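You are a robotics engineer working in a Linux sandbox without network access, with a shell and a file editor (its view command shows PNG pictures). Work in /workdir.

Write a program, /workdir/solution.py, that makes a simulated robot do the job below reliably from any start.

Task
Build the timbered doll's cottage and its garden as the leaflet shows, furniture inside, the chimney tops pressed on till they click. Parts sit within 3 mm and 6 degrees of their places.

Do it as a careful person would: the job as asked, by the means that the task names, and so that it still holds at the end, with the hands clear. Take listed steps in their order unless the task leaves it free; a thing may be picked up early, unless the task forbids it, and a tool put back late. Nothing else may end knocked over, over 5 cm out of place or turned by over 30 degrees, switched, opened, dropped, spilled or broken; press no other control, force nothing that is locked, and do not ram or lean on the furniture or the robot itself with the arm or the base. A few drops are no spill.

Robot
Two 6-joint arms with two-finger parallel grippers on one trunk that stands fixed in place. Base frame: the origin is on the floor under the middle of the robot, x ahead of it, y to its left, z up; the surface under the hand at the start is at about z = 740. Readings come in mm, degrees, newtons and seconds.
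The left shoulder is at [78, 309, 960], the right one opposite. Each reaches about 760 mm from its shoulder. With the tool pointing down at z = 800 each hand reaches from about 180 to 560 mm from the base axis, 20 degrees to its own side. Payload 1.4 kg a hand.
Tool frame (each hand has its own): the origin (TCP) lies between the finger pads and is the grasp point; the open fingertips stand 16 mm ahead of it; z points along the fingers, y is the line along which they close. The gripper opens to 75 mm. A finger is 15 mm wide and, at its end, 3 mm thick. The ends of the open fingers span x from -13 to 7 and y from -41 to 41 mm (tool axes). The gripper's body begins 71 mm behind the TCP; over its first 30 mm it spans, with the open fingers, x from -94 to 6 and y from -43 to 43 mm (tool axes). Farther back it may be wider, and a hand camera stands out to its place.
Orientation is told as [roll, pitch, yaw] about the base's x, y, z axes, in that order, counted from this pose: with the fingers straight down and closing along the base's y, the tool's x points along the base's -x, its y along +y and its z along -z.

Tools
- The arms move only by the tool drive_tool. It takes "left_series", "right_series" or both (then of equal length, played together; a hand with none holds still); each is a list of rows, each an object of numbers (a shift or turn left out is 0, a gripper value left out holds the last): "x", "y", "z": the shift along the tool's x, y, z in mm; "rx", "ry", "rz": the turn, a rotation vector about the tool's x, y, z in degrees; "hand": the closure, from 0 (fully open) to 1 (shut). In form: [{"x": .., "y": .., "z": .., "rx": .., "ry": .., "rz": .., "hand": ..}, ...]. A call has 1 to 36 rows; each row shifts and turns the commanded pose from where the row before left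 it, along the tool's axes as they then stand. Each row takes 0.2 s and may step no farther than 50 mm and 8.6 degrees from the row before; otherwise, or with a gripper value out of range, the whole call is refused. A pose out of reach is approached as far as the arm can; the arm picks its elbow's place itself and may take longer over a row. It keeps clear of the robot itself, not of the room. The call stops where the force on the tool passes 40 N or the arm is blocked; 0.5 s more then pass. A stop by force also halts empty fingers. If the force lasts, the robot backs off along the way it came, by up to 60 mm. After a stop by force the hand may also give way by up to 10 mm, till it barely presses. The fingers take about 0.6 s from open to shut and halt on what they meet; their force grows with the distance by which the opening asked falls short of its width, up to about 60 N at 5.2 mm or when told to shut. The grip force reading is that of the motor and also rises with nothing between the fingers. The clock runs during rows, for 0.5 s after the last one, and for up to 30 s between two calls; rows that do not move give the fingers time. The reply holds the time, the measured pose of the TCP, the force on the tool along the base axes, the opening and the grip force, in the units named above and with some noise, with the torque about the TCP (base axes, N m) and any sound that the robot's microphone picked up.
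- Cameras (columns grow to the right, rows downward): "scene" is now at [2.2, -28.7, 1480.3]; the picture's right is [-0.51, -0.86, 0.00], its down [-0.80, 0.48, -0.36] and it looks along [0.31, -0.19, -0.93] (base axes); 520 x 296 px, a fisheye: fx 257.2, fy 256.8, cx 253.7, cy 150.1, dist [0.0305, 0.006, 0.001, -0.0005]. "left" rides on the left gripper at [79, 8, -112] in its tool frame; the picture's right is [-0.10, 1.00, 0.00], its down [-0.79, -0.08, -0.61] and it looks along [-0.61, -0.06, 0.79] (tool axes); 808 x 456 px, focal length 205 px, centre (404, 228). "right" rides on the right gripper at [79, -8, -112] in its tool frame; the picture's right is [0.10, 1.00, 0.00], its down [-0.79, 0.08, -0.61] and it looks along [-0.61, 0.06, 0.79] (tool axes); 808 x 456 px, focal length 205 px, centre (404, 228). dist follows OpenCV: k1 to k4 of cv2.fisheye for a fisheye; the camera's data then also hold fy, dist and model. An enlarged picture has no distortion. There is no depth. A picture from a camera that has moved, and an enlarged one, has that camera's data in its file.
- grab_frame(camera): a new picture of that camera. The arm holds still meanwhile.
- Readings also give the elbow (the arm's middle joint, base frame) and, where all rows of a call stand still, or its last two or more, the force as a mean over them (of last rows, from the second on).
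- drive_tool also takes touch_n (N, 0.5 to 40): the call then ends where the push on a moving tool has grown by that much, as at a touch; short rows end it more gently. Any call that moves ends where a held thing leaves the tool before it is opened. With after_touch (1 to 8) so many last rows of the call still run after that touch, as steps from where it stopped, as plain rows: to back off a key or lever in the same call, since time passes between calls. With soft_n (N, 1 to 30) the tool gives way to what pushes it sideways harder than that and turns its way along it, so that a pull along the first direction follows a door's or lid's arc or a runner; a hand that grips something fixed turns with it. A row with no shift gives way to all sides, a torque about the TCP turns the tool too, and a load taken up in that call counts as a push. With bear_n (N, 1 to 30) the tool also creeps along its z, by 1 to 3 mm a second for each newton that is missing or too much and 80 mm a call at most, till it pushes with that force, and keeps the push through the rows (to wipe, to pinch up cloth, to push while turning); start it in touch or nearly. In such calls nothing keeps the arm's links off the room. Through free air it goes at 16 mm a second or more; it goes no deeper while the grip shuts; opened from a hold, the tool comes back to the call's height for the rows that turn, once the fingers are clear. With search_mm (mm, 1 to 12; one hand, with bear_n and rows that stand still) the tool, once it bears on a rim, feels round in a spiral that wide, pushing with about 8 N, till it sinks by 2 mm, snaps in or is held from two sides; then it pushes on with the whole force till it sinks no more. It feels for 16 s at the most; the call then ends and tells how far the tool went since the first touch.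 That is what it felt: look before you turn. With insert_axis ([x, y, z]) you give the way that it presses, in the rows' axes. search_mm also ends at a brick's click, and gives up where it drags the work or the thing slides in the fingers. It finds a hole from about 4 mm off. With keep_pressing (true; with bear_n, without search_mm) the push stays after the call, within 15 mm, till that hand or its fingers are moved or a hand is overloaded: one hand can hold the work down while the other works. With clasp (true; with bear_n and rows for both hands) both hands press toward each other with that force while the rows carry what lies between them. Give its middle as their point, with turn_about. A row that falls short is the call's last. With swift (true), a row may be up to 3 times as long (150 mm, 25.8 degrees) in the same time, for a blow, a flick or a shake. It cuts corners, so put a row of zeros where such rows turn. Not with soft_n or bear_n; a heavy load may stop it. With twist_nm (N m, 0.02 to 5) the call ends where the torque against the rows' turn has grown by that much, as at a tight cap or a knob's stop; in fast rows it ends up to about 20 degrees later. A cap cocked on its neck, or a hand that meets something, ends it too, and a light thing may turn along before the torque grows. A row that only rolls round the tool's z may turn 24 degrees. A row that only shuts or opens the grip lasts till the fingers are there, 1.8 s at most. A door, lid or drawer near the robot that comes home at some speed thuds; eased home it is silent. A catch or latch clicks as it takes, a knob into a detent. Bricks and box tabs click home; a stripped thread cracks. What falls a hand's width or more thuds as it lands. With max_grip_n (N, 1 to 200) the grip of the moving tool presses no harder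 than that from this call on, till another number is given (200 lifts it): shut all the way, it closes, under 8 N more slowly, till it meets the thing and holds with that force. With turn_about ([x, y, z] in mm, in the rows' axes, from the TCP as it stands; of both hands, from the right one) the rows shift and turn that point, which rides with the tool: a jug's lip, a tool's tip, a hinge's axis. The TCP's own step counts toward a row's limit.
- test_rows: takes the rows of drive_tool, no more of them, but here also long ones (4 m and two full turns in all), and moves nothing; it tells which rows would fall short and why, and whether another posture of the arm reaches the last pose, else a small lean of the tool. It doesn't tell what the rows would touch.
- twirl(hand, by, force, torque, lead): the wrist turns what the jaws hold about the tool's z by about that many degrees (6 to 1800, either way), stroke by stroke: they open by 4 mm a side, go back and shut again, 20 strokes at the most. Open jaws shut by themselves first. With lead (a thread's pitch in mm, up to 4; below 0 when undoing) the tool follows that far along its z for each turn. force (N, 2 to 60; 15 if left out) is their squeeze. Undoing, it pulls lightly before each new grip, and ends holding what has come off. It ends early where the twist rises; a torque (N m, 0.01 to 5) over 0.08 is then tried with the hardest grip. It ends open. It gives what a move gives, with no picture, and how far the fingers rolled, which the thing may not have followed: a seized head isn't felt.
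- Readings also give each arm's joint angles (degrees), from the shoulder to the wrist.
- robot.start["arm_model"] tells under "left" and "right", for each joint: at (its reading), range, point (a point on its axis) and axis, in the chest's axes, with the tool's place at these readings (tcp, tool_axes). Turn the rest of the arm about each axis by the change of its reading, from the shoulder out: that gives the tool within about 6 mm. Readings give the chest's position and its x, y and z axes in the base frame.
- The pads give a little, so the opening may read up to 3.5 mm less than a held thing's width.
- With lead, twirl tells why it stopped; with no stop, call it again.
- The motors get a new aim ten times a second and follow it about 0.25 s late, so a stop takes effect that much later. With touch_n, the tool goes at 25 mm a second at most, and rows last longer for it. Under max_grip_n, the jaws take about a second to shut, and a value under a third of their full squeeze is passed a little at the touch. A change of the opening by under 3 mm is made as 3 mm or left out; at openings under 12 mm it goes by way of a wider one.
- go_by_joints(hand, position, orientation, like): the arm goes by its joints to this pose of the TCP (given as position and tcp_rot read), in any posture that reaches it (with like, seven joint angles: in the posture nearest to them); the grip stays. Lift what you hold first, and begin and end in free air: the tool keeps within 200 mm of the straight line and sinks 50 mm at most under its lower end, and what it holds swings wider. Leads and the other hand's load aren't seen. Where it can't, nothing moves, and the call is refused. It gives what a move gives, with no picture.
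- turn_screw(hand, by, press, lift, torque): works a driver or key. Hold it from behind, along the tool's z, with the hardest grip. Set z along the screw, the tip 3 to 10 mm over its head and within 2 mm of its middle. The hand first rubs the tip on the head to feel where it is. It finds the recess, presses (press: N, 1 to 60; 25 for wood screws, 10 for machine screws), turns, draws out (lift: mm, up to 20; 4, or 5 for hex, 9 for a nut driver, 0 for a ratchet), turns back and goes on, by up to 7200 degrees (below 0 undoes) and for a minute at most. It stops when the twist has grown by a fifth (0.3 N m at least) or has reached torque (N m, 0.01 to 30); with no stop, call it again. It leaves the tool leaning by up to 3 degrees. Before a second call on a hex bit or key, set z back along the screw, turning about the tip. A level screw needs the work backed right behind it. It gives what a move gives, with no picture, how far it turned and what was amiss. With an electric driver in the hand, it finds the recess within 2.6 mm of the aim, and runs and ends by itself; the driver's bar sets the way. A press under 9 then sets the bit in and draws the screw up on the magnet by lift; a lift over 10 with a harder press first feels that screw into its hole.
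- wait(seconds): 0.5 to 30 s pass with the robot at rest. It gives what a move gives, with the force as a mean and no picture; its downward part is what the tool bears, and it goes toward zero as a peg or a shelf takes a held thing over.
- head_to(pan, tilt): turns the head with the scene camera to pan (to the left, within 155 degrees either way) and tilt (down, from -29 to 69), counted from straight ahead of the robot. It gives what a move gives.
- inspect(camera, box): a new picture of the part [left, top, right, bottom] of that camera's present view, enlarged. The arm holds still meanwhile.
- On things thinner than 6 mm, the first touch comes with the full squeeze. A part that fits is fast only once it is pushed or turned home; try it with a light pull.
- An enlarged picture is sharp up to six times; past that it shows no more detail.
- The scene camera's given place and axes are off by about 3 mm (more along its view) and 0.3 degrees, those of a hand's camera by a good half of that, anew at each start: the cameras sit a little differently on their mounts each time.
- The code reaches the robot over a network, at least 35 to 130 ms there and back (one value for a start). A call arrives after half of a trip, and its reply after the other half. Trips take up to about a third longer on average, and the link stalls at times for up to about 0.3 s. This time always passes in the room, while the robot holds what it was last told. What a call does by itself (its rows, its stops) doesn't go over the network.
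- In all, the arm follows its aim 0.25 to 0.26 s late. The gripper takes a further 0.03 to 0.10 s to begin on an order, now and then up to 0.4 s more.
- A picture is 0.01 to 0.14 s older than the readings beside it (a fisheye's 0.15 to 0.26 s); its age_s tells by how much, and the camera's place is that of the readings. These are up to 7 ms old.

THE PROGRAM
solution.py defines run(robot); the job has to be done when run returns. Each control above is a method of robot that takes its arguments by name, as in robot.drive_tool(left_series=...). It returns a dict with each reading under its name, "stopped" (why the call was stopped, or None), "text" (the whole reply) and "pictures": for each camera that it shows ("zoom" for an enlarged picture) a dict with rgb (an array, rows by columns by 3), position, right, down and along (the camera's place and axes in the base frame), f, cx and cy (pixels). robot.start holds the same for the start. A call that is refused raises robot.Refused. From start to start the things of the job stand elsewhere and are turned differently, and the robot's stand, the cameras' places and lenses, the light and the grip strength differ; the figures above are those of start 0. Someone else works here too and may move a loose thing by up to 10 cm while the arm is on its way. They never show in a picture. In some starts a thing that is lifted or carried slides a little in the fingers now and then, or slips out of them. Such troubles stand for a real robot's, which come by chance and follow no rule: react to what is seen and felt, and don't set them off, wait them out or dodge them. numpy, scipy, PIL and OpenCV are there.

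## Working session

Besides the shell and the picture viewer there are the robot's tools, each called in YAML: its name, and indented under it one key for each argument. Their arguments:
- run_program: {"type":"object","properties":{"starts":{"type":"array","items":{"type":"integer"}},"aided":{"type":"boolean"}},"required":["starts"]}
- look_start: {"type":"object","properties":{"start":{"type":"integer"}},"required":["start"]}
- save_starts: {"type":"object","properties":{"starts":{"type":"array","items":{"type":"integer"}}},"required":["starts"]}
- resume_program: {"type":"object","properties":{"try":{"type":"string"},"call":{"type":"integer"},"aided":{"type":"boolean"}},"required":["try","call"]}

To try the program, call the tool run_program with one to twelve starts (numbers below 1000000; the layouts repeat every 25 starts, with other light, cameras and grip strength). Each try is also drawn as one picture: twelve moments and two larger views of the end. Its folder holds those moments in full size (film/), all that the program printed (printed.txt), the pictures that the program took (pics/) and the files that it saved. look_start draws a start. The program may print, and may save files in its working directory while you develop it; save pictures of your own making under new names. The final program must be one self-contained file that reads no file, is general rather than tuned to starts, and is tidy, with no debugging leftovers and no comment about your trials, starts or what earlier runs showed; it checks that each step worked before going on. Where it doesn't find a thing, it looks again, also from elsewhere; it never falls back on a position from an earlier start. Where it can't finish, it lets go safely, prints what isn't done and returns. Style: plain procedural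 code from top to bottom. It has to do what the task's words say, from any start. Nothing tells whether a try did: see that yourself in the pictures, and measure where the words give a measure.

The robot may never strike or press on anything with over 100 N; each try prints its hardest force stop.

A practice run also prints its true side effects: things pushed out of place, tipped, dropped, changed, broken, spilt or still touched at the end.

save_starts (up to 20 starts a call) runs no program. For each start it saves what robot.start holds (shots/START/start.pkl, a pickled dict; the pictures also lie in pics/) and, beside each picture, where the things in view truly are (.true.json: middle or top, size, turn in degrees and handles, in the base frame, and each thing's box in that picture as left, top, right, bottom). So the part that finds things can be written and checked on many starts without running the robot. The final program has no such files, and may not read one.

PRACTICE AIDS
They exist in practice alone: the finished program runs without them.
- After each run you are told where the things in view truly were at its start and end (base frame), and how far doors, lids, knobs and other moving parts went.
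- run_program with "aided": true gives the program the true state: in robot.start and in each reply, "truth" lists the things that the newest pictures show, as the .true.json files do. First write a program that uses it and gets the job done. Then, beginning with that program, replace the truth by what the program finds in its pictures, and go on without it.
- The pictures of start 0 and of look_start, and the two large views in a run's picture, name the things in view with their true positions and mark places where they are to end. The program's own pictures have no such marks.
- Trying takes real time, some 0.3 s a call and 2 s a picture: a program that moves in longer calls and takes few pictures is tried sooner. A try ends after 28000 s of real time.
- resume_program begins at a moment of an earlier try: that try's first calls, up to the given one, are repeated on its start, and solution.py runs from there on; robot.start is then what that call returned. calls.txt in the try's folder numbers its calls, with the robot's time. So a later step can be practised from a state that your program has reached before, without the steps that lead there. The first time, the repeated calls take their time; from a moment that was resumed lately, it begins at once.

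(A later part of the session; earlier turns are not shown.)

```bash
cd /workdir && cat src/f_move.py src/g_look.py
```

```text
# ---------------------------------------------------------------------------
# Moving
# ---------------------------------------------------------------------------

STIFFNESS = np.array([80, 80, 80, 20, 10, 10.0])  # of the joints, in newton metres per radian
SHOULDER_FRICTION = np.array([0, 0.7, 0, 0, 0, 0])  # degrees by which that joint trails its command
FULL_OPENING = 75.0
RUN_UP = 18.0  # the way that the joints need to settle into a steady descent


class Mishap(Exception):
    """A step did not go as planned and has to be thought over."""


def note_reply(job, reply):
    for hand, arm in job["arms"].items():
        note_joints(arm, read_joints(arm, reply))
        arm["width"], arm["force"] = reply[hand + "_gripper_width"], np.array(reply[hand + "_force"])
    job["reply"] = reply
    job["clicks"] += "click" in reply["text"].lower()


def drive(job, hand, aims, still=1, opening=None, **options):
    """Takes the commanded pose through the aims, which are poses as the robot reckons them."""
    arm = job["arms"][hand]
    rows = rows_through(arm["aim"], aims) + [{"x": 0.0} for _ in range(still)]
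    if opening is not None:
        rows[0]["hand"] = float(np.clip(1 - opening / FULL_OPENING, 0, 1))
    arm["aim"] = aims[-1] if aims else arm["aim"]
    for first in range(0, len(rows), 36):
        note_reply(job, job["robot"].drive_tool(**{hand + "_series": rows[first:first + 36]}, **options))
        DEBUG_call(job, hand, len(rows))
        if job["reply"]["stopped"]:
            arm["aim"], arm["bias"] = chain(arm, arm["q"])[0], np.zeros(6)
            raise Mishap(f"the {hand} arm was stopped: {job['reply']['stopped']}")


def set_opening(job, hand, opening, **options):
    drive(job, hand, [], opening=opening, **options)


def eased(arm, a, b, pace):
    """Aims from the angles a to b that start and end gently, at most pace millimetres apart."""
    count = int(1.5 * max(np.linalg.norm((b - a) * LEVERS) / pace, np.abs(b - a).max() / 8)) + 1
    return [chain(arm, a + (b - a) * (3 - 2 * s) * s * s)[0] for s in np.arange(1, count + 1) / count]


def travel(job, hand, goal, opening=None):
    """Takes the arm to the angles goal through free air."""
    arm = job["arms"][hand]
    if np.abs(goal - arm["q"]).max() < 2 and opening is None:
        return
    path = plan_path(job, hand, goal)
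    if path is None:
        raise Mishap(f"no clear way for the {hand} arm")
    path = [solve_joints(arm, arm["aim"])[0]] + path
    drive(job, hand, [T for a, b in zip(path, path[1:]) for T in eased(arm, a, b, 45 if arm["held"] else 70)], opening=opening)
    # The commanded pose is never told, and drifts from what the rows add up to: the readings draw it back.
    arm["aim"] = nudged(arm["aim"], 0.25 * twist_between(arm["aim"], chain(arm, arm["q"])[0]))
    arm["bias"] = np.zeros(6)


def park(job, hand):
    travel(job, hand, job["arms"][hand]["park"])


def make_room(job, hand, tool):
    """Parks the other arm, unless it is well out of the way of a hand that goes to tool."""
    arm, around = job["arms"][hand], obstacles(arm_bodies(job["arms"][other_hand(hand)]))
    goal = joints_for(arm, tool)
    passed = [goal - [0, 12, 0, 0, 0, 0]] + [goal + share * (arm["q"] - goal) for share in (0, 0.2, 0.4, 0.6)]
    if any(arm_clearance(arm, around, q, FULL_OPENING, 50, load_of(arm)) < 40 for q in passed):
        park(job, other_hand(hand))


def aim_for(arm, tool, force=(0, 0, 0), heading=1):
    """The aim that holds the tool at a true pose and pushes with force, given how the arm has lately trailed.

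    The heading is 1 if the shoulder sinks on the way there and -1 if it rises.
    """
    aim = nudged(chain(arm, joints_for(arm, tool) + heading * SHOULDER_FRICTION)[0], arm["bias"])
    if not np.any(force):
        return aim
    q = solve_joints(arm, aim)[0]
    _, P, A = chain(arm, q)
    torque = np.cross(A, aim[:3, 3] - P) @ force / 1000
    return chain(arm, q + np.degrees(torque / STIFFNESS))[0]


def aims_through(arm, tools):
    shoulder = np.r_[arm["q"][1], [joints_for(arm, T)[1] for T in tools]]
    headings = np.clip(np.diff(shoulder) / 0.15, -1, 1)
    return [aim_for(arm, T, heading=heading) for T, heading in zip(tools, headings)]


def glide(job, hand, tools, **options):
    """Moves the tool through true poses."""
    drive(job, hand, aims_through(job["arms"][hand], tools), **options)


def line(a, b, step):
    """Poses from a to b, about step millimetres apart."""
    twist = twist_between(a, b)
    count = int(np.linalg.norm(twist[:3]) / step + np.degrees(np.linalg.norm(twist[3:])) / 6) + 1
    return [nudged(a, twist * (k + 1) / count) for k in range(count)]


def approach(job, hand, start, tool, gain=0.6):
    """Goes to start and on to tool at an even pace; learns from how far it ends from there, and returns that twist."""
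    arm = job["arms"][hand]
    glide(job, hand, line(tool_of(arm), start, 10) + line(start, tool, 4.6))
    error = twist_between(tool_of(arm), tool)
    arm["bias"] = np.clip(arm["bias"] + gain * np.clip(error, -6, 6), *np.outer((-1, 1), [20] * 3 + [0.1] * 3))
    return error


def arrive(job, hand, tool, opening=None):
    """Takes the hand through free air to a true pose, coming down on it from above."""
    make_room(job, hand, tool)
    travel(job, hand, joints_for(job["arms"][hand], tool) - [0, 3, 0, 0, 0, 0], opening)
    approach(job, hand, shifted(tool, RUN_UP * Z), tool, 0.9)


def relax(job, hand):
    """Takes the strain off an arm by commanding the pose that it is in."""
    arm = job["arms"][hand]
    drive(job, hand, [chain(arm, arm["q"])[0]], still=0)


def backed(tool, distance):
    return tool @ pose(-distance * Z)


# ---------------------------------------------------------------------------
# Looking
# ---------------------------------------------------------------------------

UNSEEN = [(shape([block(TABLE_FRONT, 80, -500, 500, 0, 85, MASK)], 999), np.eye(4))]  # where parts not yet found may be


def scenery(job, without=()):
    """All that is known to be there; the fixed bodies come first."""
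    return FIXED + part_bodies(job, without) + [body for arm in job["arms"].values() for body in arm_bodies(arm)]


def set_gain(view, bodies):
    """Estimates the picture's brightness and colour cast from the known bodies in it."""
    pixels = np.mgrid[5:view["size"][0]:18, 5:view["size"][1]:18].reshape(2, -1).T.astype(float)
    depth, colour, normal = cast(bodies, view["T"][:3, 3], rays(view, pixels))
    known = np.isfinite(depth) & (colour[:, 0] > 0)
    if known.sum() > 20:
        view["gain"] = np.median(sample(view, pixels[known]) / lit(colour, normal[:, 2:])[known], axis=0).clip(0.15, 4)


def zoom_box(pixels, size, least):
    """A box of the picture around pixels, shaped like least and no smaller."""
    pixels = np.clip(pixels, 0, size)
    half = np.minimum(np.array(least) / 2 * max(1.0, (np.ptp(pixels, axis=0) / least).max()), size / 2)
    middle = np.clip((pixels.min(0) + pixels.max(0)) / 2, half, size - half)
    return [int(v) for v in np.r_[middle - half, middle + half]]


def hand_picture(job, hand, points=None):
    """A view from a hand's camera, enlarged around points if there are any, as the arm's model places it."""
    arm = job["arms"][hand]
    T = camera_model(arm, arm["q"], arm["errors"])[0]
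    if points is None:
        return make_view(job["robot"].grab_frame(camera=hand)["pictures"][hand], T)
    wide = dict(arm["lens"], T=T)
    box = zoom_box(project(wide, points)[0], wide["size"], wide["size"] / 6)
    return make_view(job["robot"].inspect(camera=hand, box=box)["pictures"]["zoom"], T)


def look(job, hand, points=None):
    """Takes a view with a hand's camera and places it by the fixed things in it, which teaches the arm's model."""
    arm, view, bodies = job["arms"][hand], hand_picture(job, hand, points), scenery(job)
    H = camera_model(arm, arm["q"], arm["errors"])[1]
    cov = H @ arm["doubt"] @ H.T + MODEL_NOISE
    set_gain(view, bodies)
    blur = view["f"] * (np.sqrt(np.trace(cov[:3, :3])) / 250 + np.sqrt(np.trace(cov[3:, 3:])))
    search = int(min(40, 2 * blur)) if blur > 5 else 0
    loose = cov + spread(3, 1)
    T, sure, found = fit([view], bodies, range(len(FIXED)), view["T"], loose, True, (8, 5, 3, 2)[not search:], search)
    view["found"] = found
    if found > (0.5 if search else 0.3):
        learn_arm(arm, arm["q"], T, sure + MODEL_NOISE)
        view["T"] = nudged(T, sure @ np.linalg.solve(sure + cov, twist_between(T, view["T"])))
        set_gain(view, bodies)
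    return view


def fisheye_pixels(picture, points):
    local = apply(inverse(camera_pose(picture)), points)
    radius = np.hypot(local[..., 0], local[..., 1]) + 1e-9
    angle = np.arctan2(radius, local[..., 2])
    bent = angle * (1 + sum(k * angle ** (2 * n + 2) for n, k in enumerate(picture["dist"])))
    return [picture["cx"], picture["cy"]] + local[..., :2] * (bent / radius)[..., None] * [picture["f"], picture["fy"]]


def scene_picture(job, points):
    """An enlarged view of points from the head's camera."""
    wide = job["overview"]
    pixels = fisheye_pixels(wide, apply(job["kit"] @ inverse(job["eye"]), points))
    box = zoom_box(pixels, np.array(np.shape(wide["rgb"])[1::-1]), (86, 86))
    picture = job["robot"].inspect(camera="scene", box=box)["pictures"]["zoom"]
    view = make_view(picture, job["eye"] @ inverse(job["kit"]) @ camera_pose(picture))
    set_gain(view, scenery(job))
    return view


def box_corners(low, high):
    return np.array([(x, y, z) for x in (low[0], high[0]) for y in (low[1], high[1]) for z in (low[2], high[2])], float)


def find_kit(job):
    """Finds the lawn, and by it the kit's frame."""
    robot = job["robot"]
    note_reply(job, robot.head_to(pan=0, tilt=60))
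    job["overview"] = wide = robot.grab_frame(camera="scene")["pictures"]["scene"]
    grid = np.stack(np.meshgrid(np.arange(150, 900, 3.0), np.arange(-500, 500, 3.0), [762.0], indexing="ij"), -1)[:, :, 0]
    plan = cv2.remap(np.asarray(wide["rgb"], np.float32), fisheye_pixels(wide, grid).astype(np.float32), None, cv2.INTER_LINEAR)
    green = np.log(plan[..., 1] + 10) - np.log(plan[..., [0, 2]] + 10).mean(-1)
    lawn = (green > np.median(green) + 0.2).astype(np.float32)
    score = 2 * cv2.boxFilter(lawn, -1, (83, 57), normalize=False) - cv2.boxFilter(lawn, -1, (95, 69), normalize=False)
    job["kit"] = pose(grid[np.unravel_index(score.argmax(), score.shape)] + [28, 0, -LAWN_Z])
    view = scene_picture(job, box_corners((-200, -180, 0), (70, 180, 70)))
    T, _, found = fit([view], FIXED, range(len(FIXED)), view["T"], spread(15, 1.5), True, (8, 5, 3, 2), 20)
    job["kit"] = job["kit"] @ view["T"] @ inverse(T)
    for arm in job["arms"].values():
        arm["kit"] = inverse(job["kit"])
    return found > 0.5


def view_candidates(arm, target):
    """Tool poses from which the hand's camera sees target above its fingers, and the camera's places."""
    azimuth, elevation, distance, roll = (a.ravel() for a in np.meshgrid(
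        np.arange(0, 360, 15), (25, 40, 55, 70, 85), (170, 230, 300, 380), np.arange(0, 360, 30)))
    frames = Rotation.from_euler("ZYZ", np.c_[azimuth, 90 + elevation, roll], degrees=True).as_matrix()
    places = target - frames[:, :, 2] * distance[:, None]
    tools = []
    for raised in (-14, -30):
        cameras = np.tile(np.eye(4), (len(frames), 1, 1))
        cameras[:, :3, :3], cameras[:, :3, 3] = frames @ turn(X, raised), places
        tools.append(cameras @ inverse(mount_of(arm)))
    return np.concatenate(tools), np.tile(places, (2, 1))


def go_to_view(job, hand, points, dislike, keep_off=()):
    """Takes a hand to where its camera sees points; dislike rates directions from them. Tells whether it could."""
    arm, target = job["arms"][hand], points.mean(0)
    tools, places = view_candidates(arm, target)
    q, cost = rough_joints(arm, tools)
    away = np.linalg.norm(places - target, axis=1)
    cost = cost + dislike(unit(places - target)) + (away / 300) ** 2 + np.linalg.norm((q - arm["q"]) * LEVERS, axis=1) / 900
    cost[(tools[:, 2, 3] < 40) | (away < 1.3 * np.ptp(points, axis=0).max())] = np.inf
    around = tuple(np.concatenate(pair) for pair in zip(surroundings(job, hand), obstacles(FIXED[:1] + list(keep_off))))
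    others = FIXED + part_bodies(job) + arm_bodies(job["arms"][other_hand(hand)]) + [(TRUNK, arm["kit"])]
    options = []
    for k in np.argsort(cost)[:400]:
        if cost[k] == np.inf or options and cost[k] > min(options)[0] or len(options) > 40:
            break
        if arm_clearance(arm, around, q[k], arm["width"], 30, load_of(arm)) >= 25:
            hidden = (1 - cast(others, places[k], points - places[k])[0]) * away[k] > 3
            options.append((cost[k] + 5 * hidden.mean(), k))
    for _, k in sorted(options)[:3]:
        if plan_path(job, hand, q[k]) is not None:
            travel(job, hand, q[k])
            return True
    return False


def from_direction(direction):
    return lambda directions: 8 * (1 - directions @ unit(direction))


def calibrate_mount(job, hand):
    """Finds how the camera sits on the hand, from the open fingers in its picture."""
    arm = job["arms"][hand]
    fingers = list(zip(FINGER_SHAPES, finger_poses(np.eye(4), arm["width"])))
    view = hand_picture(job, hand, apply(tool_of(arm), box_corners((-10, -50, -25), (10, 50, 22))))
    view["T"] = arm["mount"]
    T, _, found = fit([view], fingers + [(PALM_MASK, np.eye(4))], (0, 1), arm["mount"], spread(2, 0.02), True, (12, 8, 5, 3), 20)
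    if found > 0.4:
        arm["mount"] = T
        arm["doubt"][MOUNT, MOUNT] = spread(0.3, 0.17)


def calibrate_arm(job, hand):
    """Looks at the cottage's base from several sides, till the arm's model foretells what is seen."""
    side = 1 if hand == "left" else -1
    base = box_corners((-110, -125, LAWN_Z), (55, 125, LAWN_Z + 5))
    for direction in ((-0.5, 0.3, 1), (-1, 0.2, 0.8), (-0.3, 1, 0.8), (-0.7, -0.3, 1), (-0.7, 0.7, 0.6), (0, 0.3, 1)):
        if go_to_view(job, hand, base, from_direction(np.multiply(direction, (1, side, 1))), UNSEEN):
            look(job, hand)
            look(job, hand, base)
```

```bash
cd /workdir && cat src/h_find.py
```

```text
# ---------------------------------------------------------------------------
# Finding parts: trying many poses against what the known things leave unexplained
# ---------------------------------------------------------------------------

ASPECTS = unit(np.c_[np.cos(2.39996 * np.arange(200)), np.sin(2.39996 * np.arange(200)),
                     np.tan(np.arcsin(np.linspace(-0.995, 0.995, 200)))])
TABLE_TOP = shape([block(TABLE_FRONT + 3, 500, -600, 600, -30, TABLE_Z, TABLE)], 999)
BACKDROP = shape([block(-3000, 3000, -3000, 3000, -60, -40, MASK), EASEL], 999)


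def tone(colours):
    """Brightness and two measures of hue."""
    colours = np.maximum(colours, 0)
    light = colours.mean(-1)
    red, green, blue = np.moveaxis(colours, -1, 0) / (light + 12)
    return np.stack([np.log(light + 12), red - blue, 2 * green - red - blue], -1).astype(np.float32)


def mismatch(seen, expected):
    """How badly tones agree; shade is forgiven more than hue."""
    d = seen - expected
    return np.log1p((d[..., 0] / np.where(d[..., 0] < 0, 0.5, 0.25)) ** 2 + (d[..., 1] / 0.11) ** 2 + (d[..., 2] / 0.11) ** 2)


def weigh(view, bodies, scale):
    """Adds to a view its tones, how badly bodies explain them, and the depth of those, at scale pixels a cell."""
    pixels = np.mgrid[:view["size"][1]:scale, :view["size"][0]:scale][::-1].transpose(1, 2, 0).astype(float)
    bodies = bodies + [(TABLE_TOP, np.eye(4)), (BACKDROP, np.eye(4))]
    depth, colour, normal = cast(bodies, view["T"][:3, 3], rays(view, pixels.reshape(-1, 2)))
    depth = np.where((colour[:, 0] > 0) & np.isfinite(depth), depth, 0).reshape(pixels.shape[:2]).astype(np.float32)
    seen, expected = tone(sample(view, pixels) / view["gain"]), tone(lit(colour, normal[:, 2:])).reshape(pixels.shape[:2] + (3,))
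    miss = np.min([mismatch(seen, np.roll(expected, (a, b), (0, 1))) for a in (-1, 0, 1) for b in (-1, 0, 1)], 0)
    depth[cv2.erode(depth, np.ones((5, 5))) == 0] = 0
    depth[[0, -1]] = depth[:, [0, -1]] = 0
    return dict(view, scale=scale, evidence=np.dstack([seen, np.minimum(miss, 2.5), depth]),
                level=(normal[:, 2].reshape(depth.shape) > 0.5) & (depth > 0))


def aspects_of(kind):
    """For each of the directions: points of a kind that show from there, their colours and normals, and its area."""
    if "aspects" not in kind:
        found, dice = [], np.random.default_rng(0)
        for direction in ASPECTS:
            across = unit(np.cross(direction, (0.01, 0.02, 1)))
            frame = np.array([across, np.cross(direction, across), direction])
            corners = kind["shape"]["points"] @ frame.T
            low, span = corners.min(0), np.ptp(corners, axis=0)
            spots = (low + span * np.c_[(np.mgrid[:20, :20].reshape(2, -1).T + dice.random((400, 2))) / 20, np.full(400, 0.5)]) @ frame
            origin = kind["middle"] + 3000 * direction
            depth, colour, normal = cast([(kind["shape"], np.eye(4))], origin, spots - origin)
            hits = np.flatnonzero(np.isfinite(depth))
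            k = hits[np.linspace(0, len(hits) - 1, 110).astype(int)]
            found.append((origin + (spots - origin)[k] * depth[k, None], colour[k], normal[k],
                          span[0] * span[1] * len(hits) / 400))
        kind["aspects"] = [np.array(column, np.float32) for column in zip(*found)]
    return kind["aspects"]


def rests_of(kind, firmness=0.1):
    """The ways in which a kind of part lies on a flat top without tipping, as poses with its middle over the origin."""
    planes, rests, marks = ConvexHull(kind["shape"]["points"]).equations, [], []
    heights = -(planes[:, :3] @ kind["middle"] + planes[:, 3])
    for normal, height in sorted(zip(planes[:, :3], heights), key=lambda face: face[1]):
        slant = planes[:, :3] @ normal
        margin = ((heights - height * slant) / np.sqrt(1.00001 - slant ** 2))[slant < 0.9999].min()
        rolls = not kind["turns"] and abs(normal[2]) < 0.5
        if margin > (0.1 if rolls else firmness) * height and all(mark @ normal < 0.98 for mark in marks):
            marks += [turn(Z, angle) @ normal for angle in kind["turns"] or range(0, 360, 10)]
            R = turn(np.cross(normal, -Z) + 1e-6 * X, angle_between(normal, -Z))
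            rests.append(pose(height * Z - R @ kind["middle"], R))
    return np.array(rests)


def dropped(kind, poses, ground):
    """The poses moved up or down till they touch the ground."""
    points = spread_out(poses, kind["skin"][::1 + len(kind["skin"]) // 250])
    poses[:, 2, 3] += (ground.ravel()[cells_of(points)] - points[..., 2]).max(1)
    return poses


def support_for(kind, poses, views):
    """For each pose, how much better the views are explained with the part there, and over what area it shows."""
    points, colours, normals, areas = aspects_of(kind)
    R, middles = poses[:, :3, :3].astype(np.float32), poses[:, :3, :3] @ kind["middle"] + poses[:, :3, 3]
    total, shown = np.zeros(len(poses)), np.zeros(len(poses))
    for view in views:
        aspect = (np.einsum("ijk,ij->ik", R, view["T"][:3, 3] - middles) @ ASPECTS.T).argmax(1)
        M = (inverse(view["T"]) @ poses).astype(np.float32)
        local = points[aspect] @ M[:, :3, :3].transpose(0, 2, 1) + M[:, None, :3, 3]
        rows, columns = view["evidence"].shape[:2]
        u, v = (np.clip((view["centre"][k] + view["f"] * local[..., k] / np.maximum(local[..., 2], 1)) / view["scale"] + 0.5,
                        0, last).astype(int) for k, last in enumerate((columns - 1, rows - 1)))
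        seen = view["evidence"].reshape(-1, 5)[v * columns + u]
        expected = tone(lit(colours[aspect], normals[aspect] @ R[:, 2, :, None]))
        visible = (local[..., 2] < seen[..., 4] + 4) & (local[..., 2] > 20)
        total += ((seen[..., 3] - np.minimum(mismatch(seen[..., :3], expected), 2.5)) * visible).mean(1) * areas[aspect]
        shown += visible.mean(1) * areas[aspect]
    return total, shown


def jostled(kind, poses, twists):
    """Poses shifted, and turned about the part's middle."""
    middles = poses[:, :3, :3] @ kind["middle"] + poses[:, :3, 3]
    moved = poses.copy()
    moved[:, :3, :3] = Rotation.from_rotvec(twists[:, 3:]).as_matrix() @ poses[:, :3, :3]
    moved[:, :3, 3] = middles + twists[:, :3] - moved[:, :3, :3] @ kind["middle"]
    return moved


def climb(poses, rate, vary):
    """Improves poses by trial, giving up the worse ones as it goes. Returns the best few and their rating."""
    ratings = rate(poses)
    for count, step in ((150, 1), (100, 1), (70, 0.8), (50, 0.6), (36, 0.5), (26, 0.4), (20, 0.3), (16, 0.2), (12, 0.15), (12, 0.1)):
        best = np.argsort(-ratings)[:count]
        poses, ratings, tries = poses[best], ratings[best], 600 // count
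        varied = vary(np.repeat(poses, tries, 0), step)
        rated = rate(varied).reshape(-1, tries)
        better = np.flatnonzero(rated.max(1) > ratings)
        poses[better], ratings[better] = varied[better * tries + rated.argmax(1)[better]], rated.max(1)[better]
    best = np.argsort(-ratings)
    return poses[best], ratings[best]


def search_table(kind, view, cells, ground, dice):
    """Likely poses of a lying or standing part in some cells of a weighed view, and how much each explains."""
    points, colours, _, _ = aspects_of(kind)
    rests, count = np.r_[rests_of(kind), np.eye(4)[None]], 8000
    evidence = view["evidence"].reshape(-1, 5)
    cell = dice.choice(np.flatnonzero(cells), count)
    rest, spot = dice.integers(len(rests), size=count), dice.integers(points.shape[1], size=count)
    aspect = (rests[:, 2, :3] @ ASPECTS.T).argmax(1)[rest]
    best = np.argsort(mismatch(evidence[cell, :3], tone(lit(colours[aspect, spot], 1))) - evidence[cell, 3] + dice.random(count))[:2000]
    poses = jostled(kind, rests[rest[best]], np.outer(dice.uniform(0, 2 * np.pi, len(best)), np.eye(6)[5]))
    anchors = np.einsum("ijk,ik->ij", poses[:, :3, :3], points[aspect, spot][best]) + poses[:, :3, 3]
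    sight = rays(view, np.c_[np.divmod(cell[best], view["evidence"].shape[1])][:, ::-1] * view["scale"])
    origin = view["T"][:3, 3]
    poses[:, :3, 3] += origin + sight * (anchors[:, 2:] - origin[2]) / np.minimum(sight[:, 2:], -0.01) - anchors

    def rate(trials):
        total, _ = support_for(kind, trials, [view])
        tilt = 1 - (trials[:, 2, :3] @ level.T).max(1)
        return total - np.abs(total) * np.minimum(0.5 * tilt, 0.2)

    def vary(trials, step):
        twists = dice.normal(0, step, (len(trials), 6)) * np.r_[[1.5 + kind["size"] / 12] * 3, 0.15, 0.15, 0.3]
        twists[:, 3:5] *= dice.random((len(trials), 1)) < 0.35
        return dropped(kind, jostled(kind, trials, twists), ground)

    level = np.concatenate([variants(kind, rest)[:, 2, :3] for rest in rests])
    return climb(dropped(kind, poses, ground), rate, vary)


def oddities(view):
    """The unexplained patches of a weighed view, largest first: their areas, cells and points in space."""
    depth = view["evidence"][..., 4]
    odd = np.uint8((view["evidence"][..., 3] > 1.1) & view["level"])
    count, labels = cv2.connectedComponents(cv2.morphologyEx(odd, cv2.MORPH_OPEN, np.ones((3, 3))))
    patches = []
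    for label in range(1, count):
        cells = labels == label
        area = ((depth[cells] * view["scale"] / view["f"]) ** 2).sum()
        if area > 70:
            points = view["T"][:3, 3] + rays(view, np.argwhere(cells)[:, ::-1] * view["scale"]) * depth[cells][:, None]
            patches.append({"area": area, "cells": cells, "points": points})
    return sorted(patches, key=lambda patch: -patch["area"])


def fit_part(kind, views, bodies, T, cov, reaches=(8, 5, 3, 2), search=0):
    return fit(views, bodies + [(kind["shape"], T)], [len(bodies)], T, cov, reaches=reaches, search=search)


def fit_lying(kind, views, bodies, T, ground):
    """Fits a part that rests on the ground; if it is nearly flat, it is taken to be flat."""
    T, _, found = fit_part(kind, views, bodies, T, spread((3, 3, 1.5), (4, 4, 6)), (14, 8, 5, 3))
    ups = np.concatenate([variants(kind, rest)[:, 2, :3] for rest in [*rests_of(kind), np.eye(4)]])
    up = ups[(ups @ T[2, :3]).argmax()]
    if not kind["turns"]:
        up = np.r_[unit(T[2, :2]) * np.hypot(*up[:2]), up[2]]
    slant = angle_between(T[:3, :3] @ up, Z)
    flat = dropped(kind, turned(T, turn(np.cross(T[:3, :3] @ up, Z), slant), apply(T, kind["middle"]))[None], ground)[0]
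    if slant < 6 and gap(flat, T)[0] < 5:
        flat, _, flat_found = fit_part(kind, views, bodies, flat, spread((3, 3, 0.15), (0.3, 0.3, 4)))
        if flat_found > found - 0.05:
            return flat, flat_found
    return T, found


def look_alikes(kind, T):
    """T, and T turned end for end where that changes a kind but little."""
    if len(kind["turns"]) == 2:
        return [T]
    return [T, turned(T, turn(T[:3, 2] if kind["turns"] else T[:3, 0], 180), apply(T, kind["centre"]))]


def identify(job, view, patch, names, bodies, ground):
    """Which of the kinds named explains a patch of a weighed view best, and how it lies; None if none does well."""
    view = dict(view, evidence=view["evidence"].copy())
    elsewhere = cv2.dilate(np.uint8(patch["cells"]), np.ones((15, 15))) == 0
    view["evidence"][elsewhere & view["level"], 3] *= 0.4
    trials = []
    for name in names:
        kind, areas = KINDS[name], aspects_of(KINDS[name])[3]
        if np.median(areas) / 6 < patch["area"] < areas.max() * 4:
            poses, ratings = search_table(kind, view, patch["cells"], ground, job["dice"])
            trials += [(ratings[k], name, T) for k, T in enumerate(poses)
                       if all(gap(T, same)[1] > 15 for better in poses[:k] for alike in look_alikes(kind, better)
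                              for same in variants(kind, alike))]
    trials.sort(key=lambda trial: -trial[0])
    results = []
    for rating, name, guess in trials[:3]:
        kind = KINDS[name]
        for T in look_alikes(kind, guess) if rating > 0.8 * trials[0][0] else ():
            T, found = fit_lying(kind, [view], bodies, T, ground)
            (total,), (shown,) = support_for(kind, T[None], [view])
            whole = area_from(kind, T, view)
            DEBUG("      ", name, "%.0f %.0f q %.2f shown %.2f found %.2f" % (rating, total, total / (shown + 1), shown / whole, found), T[:3, 3], T[2, :3])
            if found > 0.4 and total > 0.5 * shown and shown > 0.55 * whole:
                results.append((total * (0.5 + found) * (1 + 0.15 * (T[2, 2] > 0.85)), name, T))
    return max(results, key=lambda result: result[0])[1:] if results else None


def missing_parts(job):
    return [part for part in job["parts"] if part["T"] is None and not part["hand"]]


def take_stock(job, hand, region):
    """Brings what is known of the loose parts in a region up to date, from where a hand's camera stands."""
    overview, passed = look(job, hand, region), []
    scale = int(np.clip(overview["f"] / np.linalg.norm(overview["T"][:3, 3] - region.mean(0)) * 1.6, 2, 4))
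    lying = [part for part in job["parts"] if part["T"] is not None and not part["hand"] and not part["done"]]
    view = weigh(overview, scenery(job, lying), scale)
    for part in lying:
        if within(region, part["T"][:3, 3]) and is_gone(job, part, view):
            DEBUG("   gone", part["kind"], part["T"][:3, 3])
            DEBUG_view(overview, scenery(job, [part]), part, "gone")
            part["T"] = None
    for name, x, y, _, _ in HOLDERS:
        part, T = next((part for part in missing_parts(job) if part["kind"] == name), None), flat_pose(x, y)
        if part and within(region, T[:3, 3]) and all(gap(T, there)[0] > 10 for _, there in part_bodies(job)):
            part["T"] = T if edges_found(KINDS[name], overview, scenery(job), T) > 0.55 else None
    view = None
    while missing_parts(job):
        view = view or weigh(overview, scenery(job), scale)
        patches = [patch for patch in oddities(view) if within(region, patch["points"].mean(0))
                   and all(np.linalg.norm(patch["points"].mean(0) - spot) > 8 for spot in passed)]
        if not patches:
            return
        points = patches[0]["points"]
        passed.append(points.mean(0))
        DEBUG("   patch %.0f" % patches[0]["area"], passed[-1])
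        margin = 10 + 0.25 * np.ptp(points, axis=0).max()
        bodies = scenery(job)
        close = hand_picture(job, hand, box_corners(points.min(0) - [margin, margin, 0], points.max(0) + [margin, margin, 0]))
        close["T"] = overview["T"]
        exposure = np.median(sample(close, project(close, points)[0]) / (sample(overview, project(overview, points)[0]) + 1e-3))
        close = weigh(dict(close, gain=overview["gain"] * exposure), bodies, 4)
        patch = min(oddities(close), key=lambda patch: np.linalg.norm(patch["points"] - passed[-1], axis=1).min(), default=None)
        found = patch and identify(job, close, patch, {part["kind"] for part in missing_parts(job)}, bodies, ground_of(job))
        if found:
            part = min((part for part in missing_parts(job) if part["kind"] == found[0]),
                       key=lambda part: np.linalg.norm(part["seen at"] - found[1][:3, 3]))
            part.update({"T": found[1], "seen at": found[1][:3, 3], "right way up": False})
            DEBUG("   found", part["kind"], part["T"][:3, 3], part["T"][2, :3], "%.0f" % yaw_of(part["T"]))
            DEBUG_view(close, bodies, part, "found")
            view = None


def within(corners, point):
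    return (point[:2] > corners.min(0)[:2]).all() and (point[:2] < corners.max(0)[:2]).all()


def area_from(kind, T, view):
    return aspects_of(kind)[3][(ASPECTS @ apply(inverse(T), view["T"][:3, 3])).argmax()]


def edges_found(kind, view, bodies, T):
    return fit_part(kind, [view], bodies, T, spread(1, 1), (3, 2))[2]


def is_gone(job, part, view):
    """Whether a view that was weighed without a part is better explained so, and lacks the part's edges."""
    kind, T = KINDS[part["kind"]], part["T"]
    (total,), (shown,) = support_for(kind, T[None], [view])
    pixels = shown * (view["f"] / project(view, T[:3, 3])[1]) ** 2
    return (shown > 0.6 * area_from(kind, T, view) and pixels > 200 and total < -0.3 * shown
            and edges_found(kind, view, scenery(job, [part]), T) < 0.3)


def survey(job, wanted, near):
    """Looks over the table, beginning near a place, till the wanted parts are found; tells whether they were."""
    for direction in ((0, 0, 1), (-0.5, 0.5, 1), (-0.5, -0.5, 1), (0.3, 0, 1)):
        for y in sorted((390, 200, 0, -200, -390), key=lambda y: abs(y - near[1])):
            if all(part["T"] is not None for part in wanted):
                return True
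            hand = "left" if y + job["kit"][1, 3] > -20 else "right"
            park(job, other_hand(hand))
            if go_to_view(job, hand, box_corners((-200, y - 80, 0), (-20, y + 80, 1)), from_direction(direction), UNSEEN):
                take_stock(job, hand, box_corners((-300, y - 130, 0), (80, y + 130, 1)))
    return all(part["T"] is not None for part in wanted)
```

```bash
cd /workdir && cat src/i_work.py src/y_run.py; cat dev/go.sh; cat solution.py; ls dev
```

```text
# ---------------------------------------------------------------------------
# Taking, passing and fitting parts
# ---------------------------------------------------------------------------

def corners_of(kind, T, margin=4.0):
    return apply(T, box_corners(kind["shape"]["low"].min(0) - margin, kind["shape"]["high"].max(0) + margin))


def nearest_variant(kind, T, like):
    """The pose that puts a part where T does and is most like the pose like."""
    if not kind["turns"]:
        R = T[:3, :3].T @ like[:3, :3]
        return T @ flat_pose(0, 0, 0, np.degrees(np.arctan2(R[1, 0] - R[0, 1], R[0, 0] + R[1, 1])))
    return min(variants(kind, T), key=lambda variant: gap(variant, like)[1])


def foot_errors(kind, T, goal):
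    """How far the corners of a part's underside are beside their places at the most, and how far above them."""
    points = kind["shape"]["points"]
    foot = box_corners(points[points[:, 2] < 3].min(0), points[points[:, 2] < 3].max(0)) * [1, 1, 0] * bool(kind["turns"])
    errors = apply(T, foot) - apply(goal, foot)
    return np.linalg.norm(errors[:, :2], axis=1).max(), errors[:, 2].max()


def opening_for(job, part, hand, tool, width):
    """How wide the fingers may be opened around a part without meeting anything."""
    around = surroundings(job, hand, [part])
    rooms = {extra: clearance(around, finger_points(tool, width + extra), 3) for extra in (12, 9, 6)}
    return next(width + extra for extra, room in rooms.items() if room > rooms[6] - 0.3)


def holds(job, part):
    return job["arms"][part["hand"]]["width"] > max(part["width"] - 4.5, 0.6)


def note_held(job, part, hand, leg, tool):
    """Notes that a hand has shut on a part, having aimed for the pose tool."""
    slide = twist_between(np.eye(4), inverse(tool) @ tool_of(job["arms"][hand])) * [1, 0, 1, 0, 1, 0]
    job["arms"][hand]["held"] = part
    part.update({"hand": hand, "T": None, "in hand": inverse(leg["G"] @ nudged(np.eye(4), slide)), "width": leg["width"],
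                 "pad": leg["pad"], "expected": leg["expected"]})


def note_free(job, part, T):
    part.update({"seen at": part_pose(job, part)[:3, 3], "T": T})
    job["arms"][part["hand"]]["held"], part["hand"] = None, None


def close_on(job, hand, tool, width):
    """Slides the open fingers over a part to the true pose tool, and shuts them; tells whether they hold it."""
    arm = job["arms"][hand]
    approach(job, hand, backed(tool, BACK_OFF + 6), backed(tool, 20))
    for tolerance in (1.2, 1.5, 1.8, 4):
        error = approach(job, hand, backed(tool, 16), tool)
        DEBUG("   close_on", error[:3], np.degrees(error[3:]))
        if np.linalg.norm(error[:3]) < tolerance:
            set_opening(job, hand, 0)
            DEBUG("   grip", arm["width"], width, job["reply"][hand + "_grasp_force"])
            return max(width - 4.5, 0.6) < arm["width"] < width + 2
    return False


def lift(job, hand, rise):
    """Raises the tool straight up, and then further from the shoulder."""
    arm, tool = job["arms"][hand], tool_of(job["arms"][hand])
    aims = aims_through(arm, line(tool, shifted(tool, rise * Z), 7)) if rise else [arm["aim"]]
    q = solve_joints(arm, aims[-1])[0]
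    drive(job, hand, aims + eased(arm, q, q - [0, 3.5, 0, 0, 0, 0], 30), still=0)


def withdraw(job, hand, opening):
    """Opens the fingers and draws them back."""
    tool = tool_of(job["arms"][hand])
    set_opening(job, hand, opening)
    glide(job, hand, line(tool, shifted(backed(tool, BACK_OFF), 3 * Z), 7))


def take(job, part, leg):
    """Picks a part up, unless a last look shows that it does not lie as was thought."""
    hand, kind, thought = leg["hand"], KINDS[part["kind"]], part["T"]
    opening = opening_for(job, part, hand, leg["tool"], leg["width"])
    arrive(job, hand, backed(leg["tool"], BACK_OFF), opening)
    take_stock(job, hand, corners_of(kind, thought, 90))
    if part["T"] is not thought:
        return
    view, bodies = look(job, hand, corners_of(kind, thought, 8)), scenery(job, [part])
    T, _, found = fit_part(kind, [view], bodies, thought, spread((2.5, 2.5, 0.6), (1.5, 1.5, 4)), (16, 10, 6, 3))
    part["T"] = T if found > 0.4 else None
    DEBUG("   last look %.2f" % found, twist_between(thought, T)[:3], np.degrees(twist_between(thought, T)[3:]))
    DEBUG_view(view, bodies, dict(part, T=T), "take")
    if part["T"] is None or gap(T, thought)[0] > 5 or gap(T, thought)[1] > 8:
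        return
    tool = T @ inverse(thought) @ leg["tool"]
    if not close_on(job, hand, tool, leg["width"]):
        withdraw(job, hand, opening)
        return
    note_held(job, part, hand, leg, tool)
    lift(job, hand, rise_at(part, T))


def find_in_hand(job, part, views, bodies):
    """Where a part that has slid or turned between the pads may be now."""
    kind, tool, dice = KINDS[part["kind"]], tool_of(job["arms"][part["hand"]]), job["dice"]
    views = [weigh(view, bodies, 4) for view in views]

    def vary(trials, step):
        slide = dice.normal(0, step, (len(trials), 3))
        return jostled(kind, trials, np.c_[4 * slide[:, :2] @ tool[:3, [0, 2]].T, 0.2 * slide[:, 2:] * tool[:3, 1]])

    seeds = vary(np.tile(part_pose(job, part), (1500, 1, 1)), 2.5)
    return climb(seeds, lambda trials: support_for(kind, trials, views)[0], vary)[0][0]


def measure_held(job, part, hands, points=np.zeros((0, 3))):
    """Finds how a held part sits in the hand, from views that also take in points; returns the views."""
    kind, T = KINDS[part["kind"]], part_pose(job, part)
    if not holds(job, part):
        raise Mishap(f"the {part['kind']} has slipped out")
    views, bodies = [look(job, hand, np.r_[corners_of(kind, T), points]) for hand in hands], scenery(job, [part])
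    seen, cov, found = fit_part(kind, views, bodies, T, spread(2, 2), (14, 8, 5, 3, 2))
    if found < 0.4:
        views = [look(job, hand, np.r_[corners_of(kind, T, 25), points]) for hand in hands]
        again = fit_part(kind, views, bodies, find_in_hand(job, part, views, bodies), spread(2, 3), (14, 8, 5, 3, 2))
        DEBUG("   searched in hand %.2f -> %.2f" % (found, again[2]))
        seen, cov, found = again if again[2] > found + 0.15 else (seen, cov, found)
    DEBUG("   held %.2f" % found, ["%.2f" % v["found"] for v in views], twist_between(T, seen)[:3], np.degrees(twist_between(T, seen)[3:]), "sd", np.sqrt(np.diag(cov))[:3])
    DEBUG_view(views, bodies, dict(part, T=seen), "held")
    if found < 0.3:
        raise Mishap(f"the {part['kind']} cannot be made out in the hand")
    part["in hand"] = inverse(tool_of(job["arms"][part["hand"]])) @ seen
    return views


def let_go(job, part):
    hand = part["hand"]
    relax(job, hand)
    opening = opening_for(job, part, hand, tool_of(job["arms"][hand]), part["width"])
    note_free(job, part, part_pose(job, part))
    withdraw(job, hand, opening)


def set_down(job, part, leg):
    """Puts a held part on the mat, to be taken anew."""
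    hand = part["hand"]
    arm = job["arms"][hand]
    arrive(job, hand, shifted(leg["tool"], 18 * Z))
    measure_held(job, part, [hand])
    tool = leg["T"] @ inverse(part["in hand"])
    if gap(tool, leg["tool"])[0] > 6 or gap(tool, leg["tool"])[1] > 8:
        return
    approach(job, hand, shifted(tool, 24 * Z), shifted(tool, 6 * Z))
    drive(job, hand, [aim_for(arm, T) for T in line(shifted(tool, 6 * Z), tool, 3)] + [aim_for(arm, tool, -2 * Z)])
    let_go(job, part)
    part["T"] = leg["T"]
    lift(job, hand, 0)


def hand_over(job, part, leg):
    """Passes a held part to the other hand."""
    giver, taker = part["hand"], other_hand(part["hand"])
    thought, width = part["in hand"], part["width"]
    park(job, taker)
    travel(job, giver, joints_for(job["arms"][giver], leg["T"] @ inverse(thought)))
    grip = leg["turn"] @ leg["G"]
    travel(job, taker, joints_for(job["arms"][taker], backed(part_pose(job, part) @ grip, 65)), leg["width"] + 12)
    approach(job, taker, backed(part_pose(job, part) @ grip, 62), backed(part_pose(job, part) @ grip, 45), 0.9)
    measure_held(job, part, [taker, giver])
    if gap(thought, part["in hand"])[0] > 4 or gap(thought, part["in hand"])[1] > 6:
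        return
    tool = part_pose(job, part) @ grip
    if not close_on(job, taker, tool, leg["width"]):
        withdraw(job, taker, leg["width"] + 12)
        return
    job["arms"][giver]["held"] = None
    note_held(job, part, taker, leg, tool)
    withdraw(job, giver, width + 12)
    glide(job, giver, line(tool_of(job["arms"][giver]), backed(tool_of(job["arms"][giver]), 30), 15), still=0)
    park(job, giver)


def call_watcher(job, part, points):
    """Brings the free hand's camera to see points from another side than the holding hand's; returns the hands that see."""
    hand, helper = part["hand"], other_hand(part["hand"])
    own = unit(((tool_of(job["arms"][hand]) @ job["arms"][hand]["mount"])[:3, 3] - points.mean(0)) * [1, 1, 0])
    hands = [hand] + [helper] * go_to_view(job, helper, points, lambda sides: 4 * (sides @ own) ** 2 + 2.5 * sides[:, 2] ** 2)
    for seeing in hands:
        look(job, seeing)
    return hands


def measure_bearer(job, part, views):
    bearer = bearer_of(job, part)
    if bearer:
        T, _, found = fit_part(KINDS[bearer["kind"]], views, scenery(job, [bearer]), bearer["T"], spread(0.8, 0.5), (8, 5, 3, 2))
        DEBUG("   bearer %.2f" % found, twist_between(bearer["goal"], T)[:3], np.degrees(twist_between(bearer["goal"], T)[3:]))
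        bearer["T"] = T if found > 0.4 else bearer["T"]


def fit_in(job, part, leg):
    """Lowers a held part into its place, guided by the cameras, and lets it go."""
    hand, kind, depth = part["hand"], KINDS[part["kind"]], part["depth"]
    arm, lean = job["arms"][hand], turn(np.cross(leg["tool"][:3, 1], Z), leg["lean"])

    def place(sunk):
        goal = nearest_variant(kind, goal_of(job, part), leg["T"])
        return pose(goal[:3, 3] + (depth - sunk) * Z, lean @ goal[:3, :3])

    def tool(sunk):
        return place(sunk) @ inverse(part["in hand"])

    def measure():
        measure_bearer(job, part, measure_held(job, part, hands, mouth))

    def errors(sunk):
        return foot_errors(kind, part_pose(job, part), place(sunk))

    def lower(start, end, newtons):
        aims = [aim_for(arm, T) for T in line(tool(start), tool(end), 4)]
        drive(job, hand, aims + [aim_for(arm, tool(end), -Z * newtons * share) for share in (0.5, 1)])
        DEBUG("   lowered to", end, "errors %.2f %.2f" % errors(end), arm["force"])

    planned, mouth = tool(0), corners_of(kind, place(0), 6) * [1, 1, 0] + (place(0)[2, 3] + 2) * Z
    arrive(job, hand, tool(-12))
    hands = call_watcher(job, part, np.r_[mouth, corners_of(kind, place(-4), 0)])
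    measure()
    if gap(planned, tool(0))[0] > 6 or gap(planned, tool(0))[1] > 7:
        return
    first = min(leg["sunk"], 8)
    for attempt in range(12):
        for rehearsal in range(6):
            approach(job, hand, tool(-4 - RUN_UP), tool(-4))
            DEBUG("   hover %.2f %.2f" % errors(-4))
            if errors(-4)[0] < 0.5 + 0.1 * rehearsal and abs(errors(-4)[1]) < 3:
                break
        measure()
        DEBUG("   aligned %.2f %.2f" % errors(-4))
        if errors(-4)[0] < 0.9 + 0.05 * attempt:
            lower(-4, first, 3)
            measure()
            DEBUG("   entered %.2f %.2f" % errors(first))
            if errors(first)[1] < (first - 2.5 if leg["lean"] or part["kind"] in CLICKING else 1.3 + 0.25 * (first - 3)):
                break
    else:
        lift(job, hand, 15)
        raise Mishap(f"the {part['kind']} does not go in")
    if leg["sunk"] > first:
        lower(first, leg["sunk"], 3)
    clicks = job["clicks"]
    for newtons in (8, 13, 18, 23, 28, 33) if part["kind"] in CLICKING else ():
        drive(job, hand, [aim_for(arm, tool(depth), -Z * newtons)], still=2)
        DEBUG("   pushed", newtons, "errors %.2f %.2f" % errors(depth), arm["force"], job["clicks"])
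        if job["clicks"] > clicks:
            break
    let_go(job, part)
    part["T"] = nearest_variant(kind, goal_of(job, part), leg["T"])
    check_placed(job, part, hands)
    lift(job, hand, 0)


def check_placed(job, part, hands):
    """Measures how a part that was let go sits, and marks it done if that is well."""
    kind, bodies = KINDS[part["kind"]], scenery(job, [part])
    views = [look(job, hand, corners_of(kind, part["T"], 8)) for hand in hands]
    T, _, found = fit_part(kind, views, bodies, part["T"], spread(2, 2), (14, 8, 5, 3, 2))
    off, angle = gap(T, nearest_variant(kind, goal_of(job, part), T))
    DEBUG("   placed %.2f off %.2f angle %.2f" % (found, off, angle), T[:3, 3] - part["goal"][:3, 3])
    DEBUG_view(views, bodies, dict(part, T=T), "placed")
    part["T"] = T if found > 0.35 else None
    part["done"] = found > 0.35 and off < 2 and angle < 3.5


# ---------------------------------------------------------------------------
# The job
# ---------------------------------------------------------------------------

def new_job(robot):
    job = {"robot": robot, "arms": {hand: make_arm(robot.start, hand) for hand in HANDS}, "parts": [], "clicks": 0,
           "dice": np.random.default_rng(0), "eye": np.eye(4), "kit": pose((520, 0, 749))}
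    holders = list(HOLDERS)
    for name, goal, depth in STEPS:
        holder = next((holder for holder in holders if holder[0] == name), None)
        job["parts"].append({"kind": name, "goal": goal, "depth": depth, "hand": None, "done": False, "seen at": np.zeros(3),
                             "T": flat_pose(*holders.pop(holders.index(holder))[1:3]) if holder else None})
    for arm, side in zip(job["arms"].values(), (1, -1)):
        arm["kit"] = inverse(job["kit"])
        arm["park"] = solve_joints(arm, pose((200, 420 * side, 980), turn(Z, 30 * side) @ DOWN))[0]
    return job


def get_bearings(job):
    """Finds the kit, learns the arms' errors and finds the loose parts."""
    for hand, arm in job["arms"].items():
        drive(job, hand, eased(arm, arm["q"], arm["park"], 70))
    find_kit(job)
    for hand in HANDS:
        calibrate_mount(job, hand)
        calibrate_arm(job, hand)
        park(job, hand)
    DEBUG_save(job, "calibrated")


def recover(job):
    """After a mishap: notes what has slipped from the fingers and frees the hands."""
    for hand, arm in job["arms"].items():
        if arm["held"] and not holds(job, arm["held"]):
            note_free(job, arm["held"], None)
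        if arm_clearance(arm, surroundings(job, hand), arm["q"], arm["width"], 10, load_of(arm)) < 5:
            lift(job, hand, 15)


def build_in(job, part):
    """Gets one part into its place; tells whether that worked."""
    for _ in range(12):
        try:
            if part["T"] is None and not part["hand"] and not survey(job, [part], part["seen at"]):
                return False
            leg = next_leg(job, part)
            DEBUG_leg(job, part, leg)
            if leg is None:
                return False
            {"take": take, "table": set_down, "hand": hand_over, "goal": fit_in}[leg["to"]](job, part, leg)
            if part["done"]:
                return True
        except Mishap as mishap:
            print(f"{part['kind']}: {mishap}")
            DEBUG("   MISHAP", mishap)
            recover(job)
    return False


def build(job):
    survey(job, missing_parts(job), (0, 500))
    DEBUG_save(job, "surveyed")
    for part in job["parts"]:
        if not part["done"]:
            if not build_in(job, part):
                print("Not done:", ", ".join(part["kind"] for part in job["parts"] if not part["done"]))
                break
            DEBUG_save(job, part["kind"])
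    for hand in HANDS:
        park(job, hand)


def run(robot):
    job = new_job(robot)
    get_bearings(job)
    build(job)
#!/bin/bash
# go.sh "python kwargs for dev_run"
cat > /workdir/solution.py <<X
import sys; sys.path.insert(0,'/workdir/dev')
from lib import *
def run(robot): dev_run(robot,$1)
X
import sys; sys.path.insert(0,'/workdir/dev')
from lib import *
from x1 import body
def run(robot): dev_run(robot,resume=[('024',100)],body=body)
D.pkl
OFF.pkl
P.pkl
Pf.pkl
V5d.pkl
__pycache__
case.py
debug.py
exp.py
explore.py
f1.py
f2.py
f3.py
f4.py
f5.py
f6.py
f7.py
fitmodel.py
go.sh
kin.py
lib.py
mini.py
mont.py
plot.py
pmodel.py
show.py
t.py
world.py
x1.py
```

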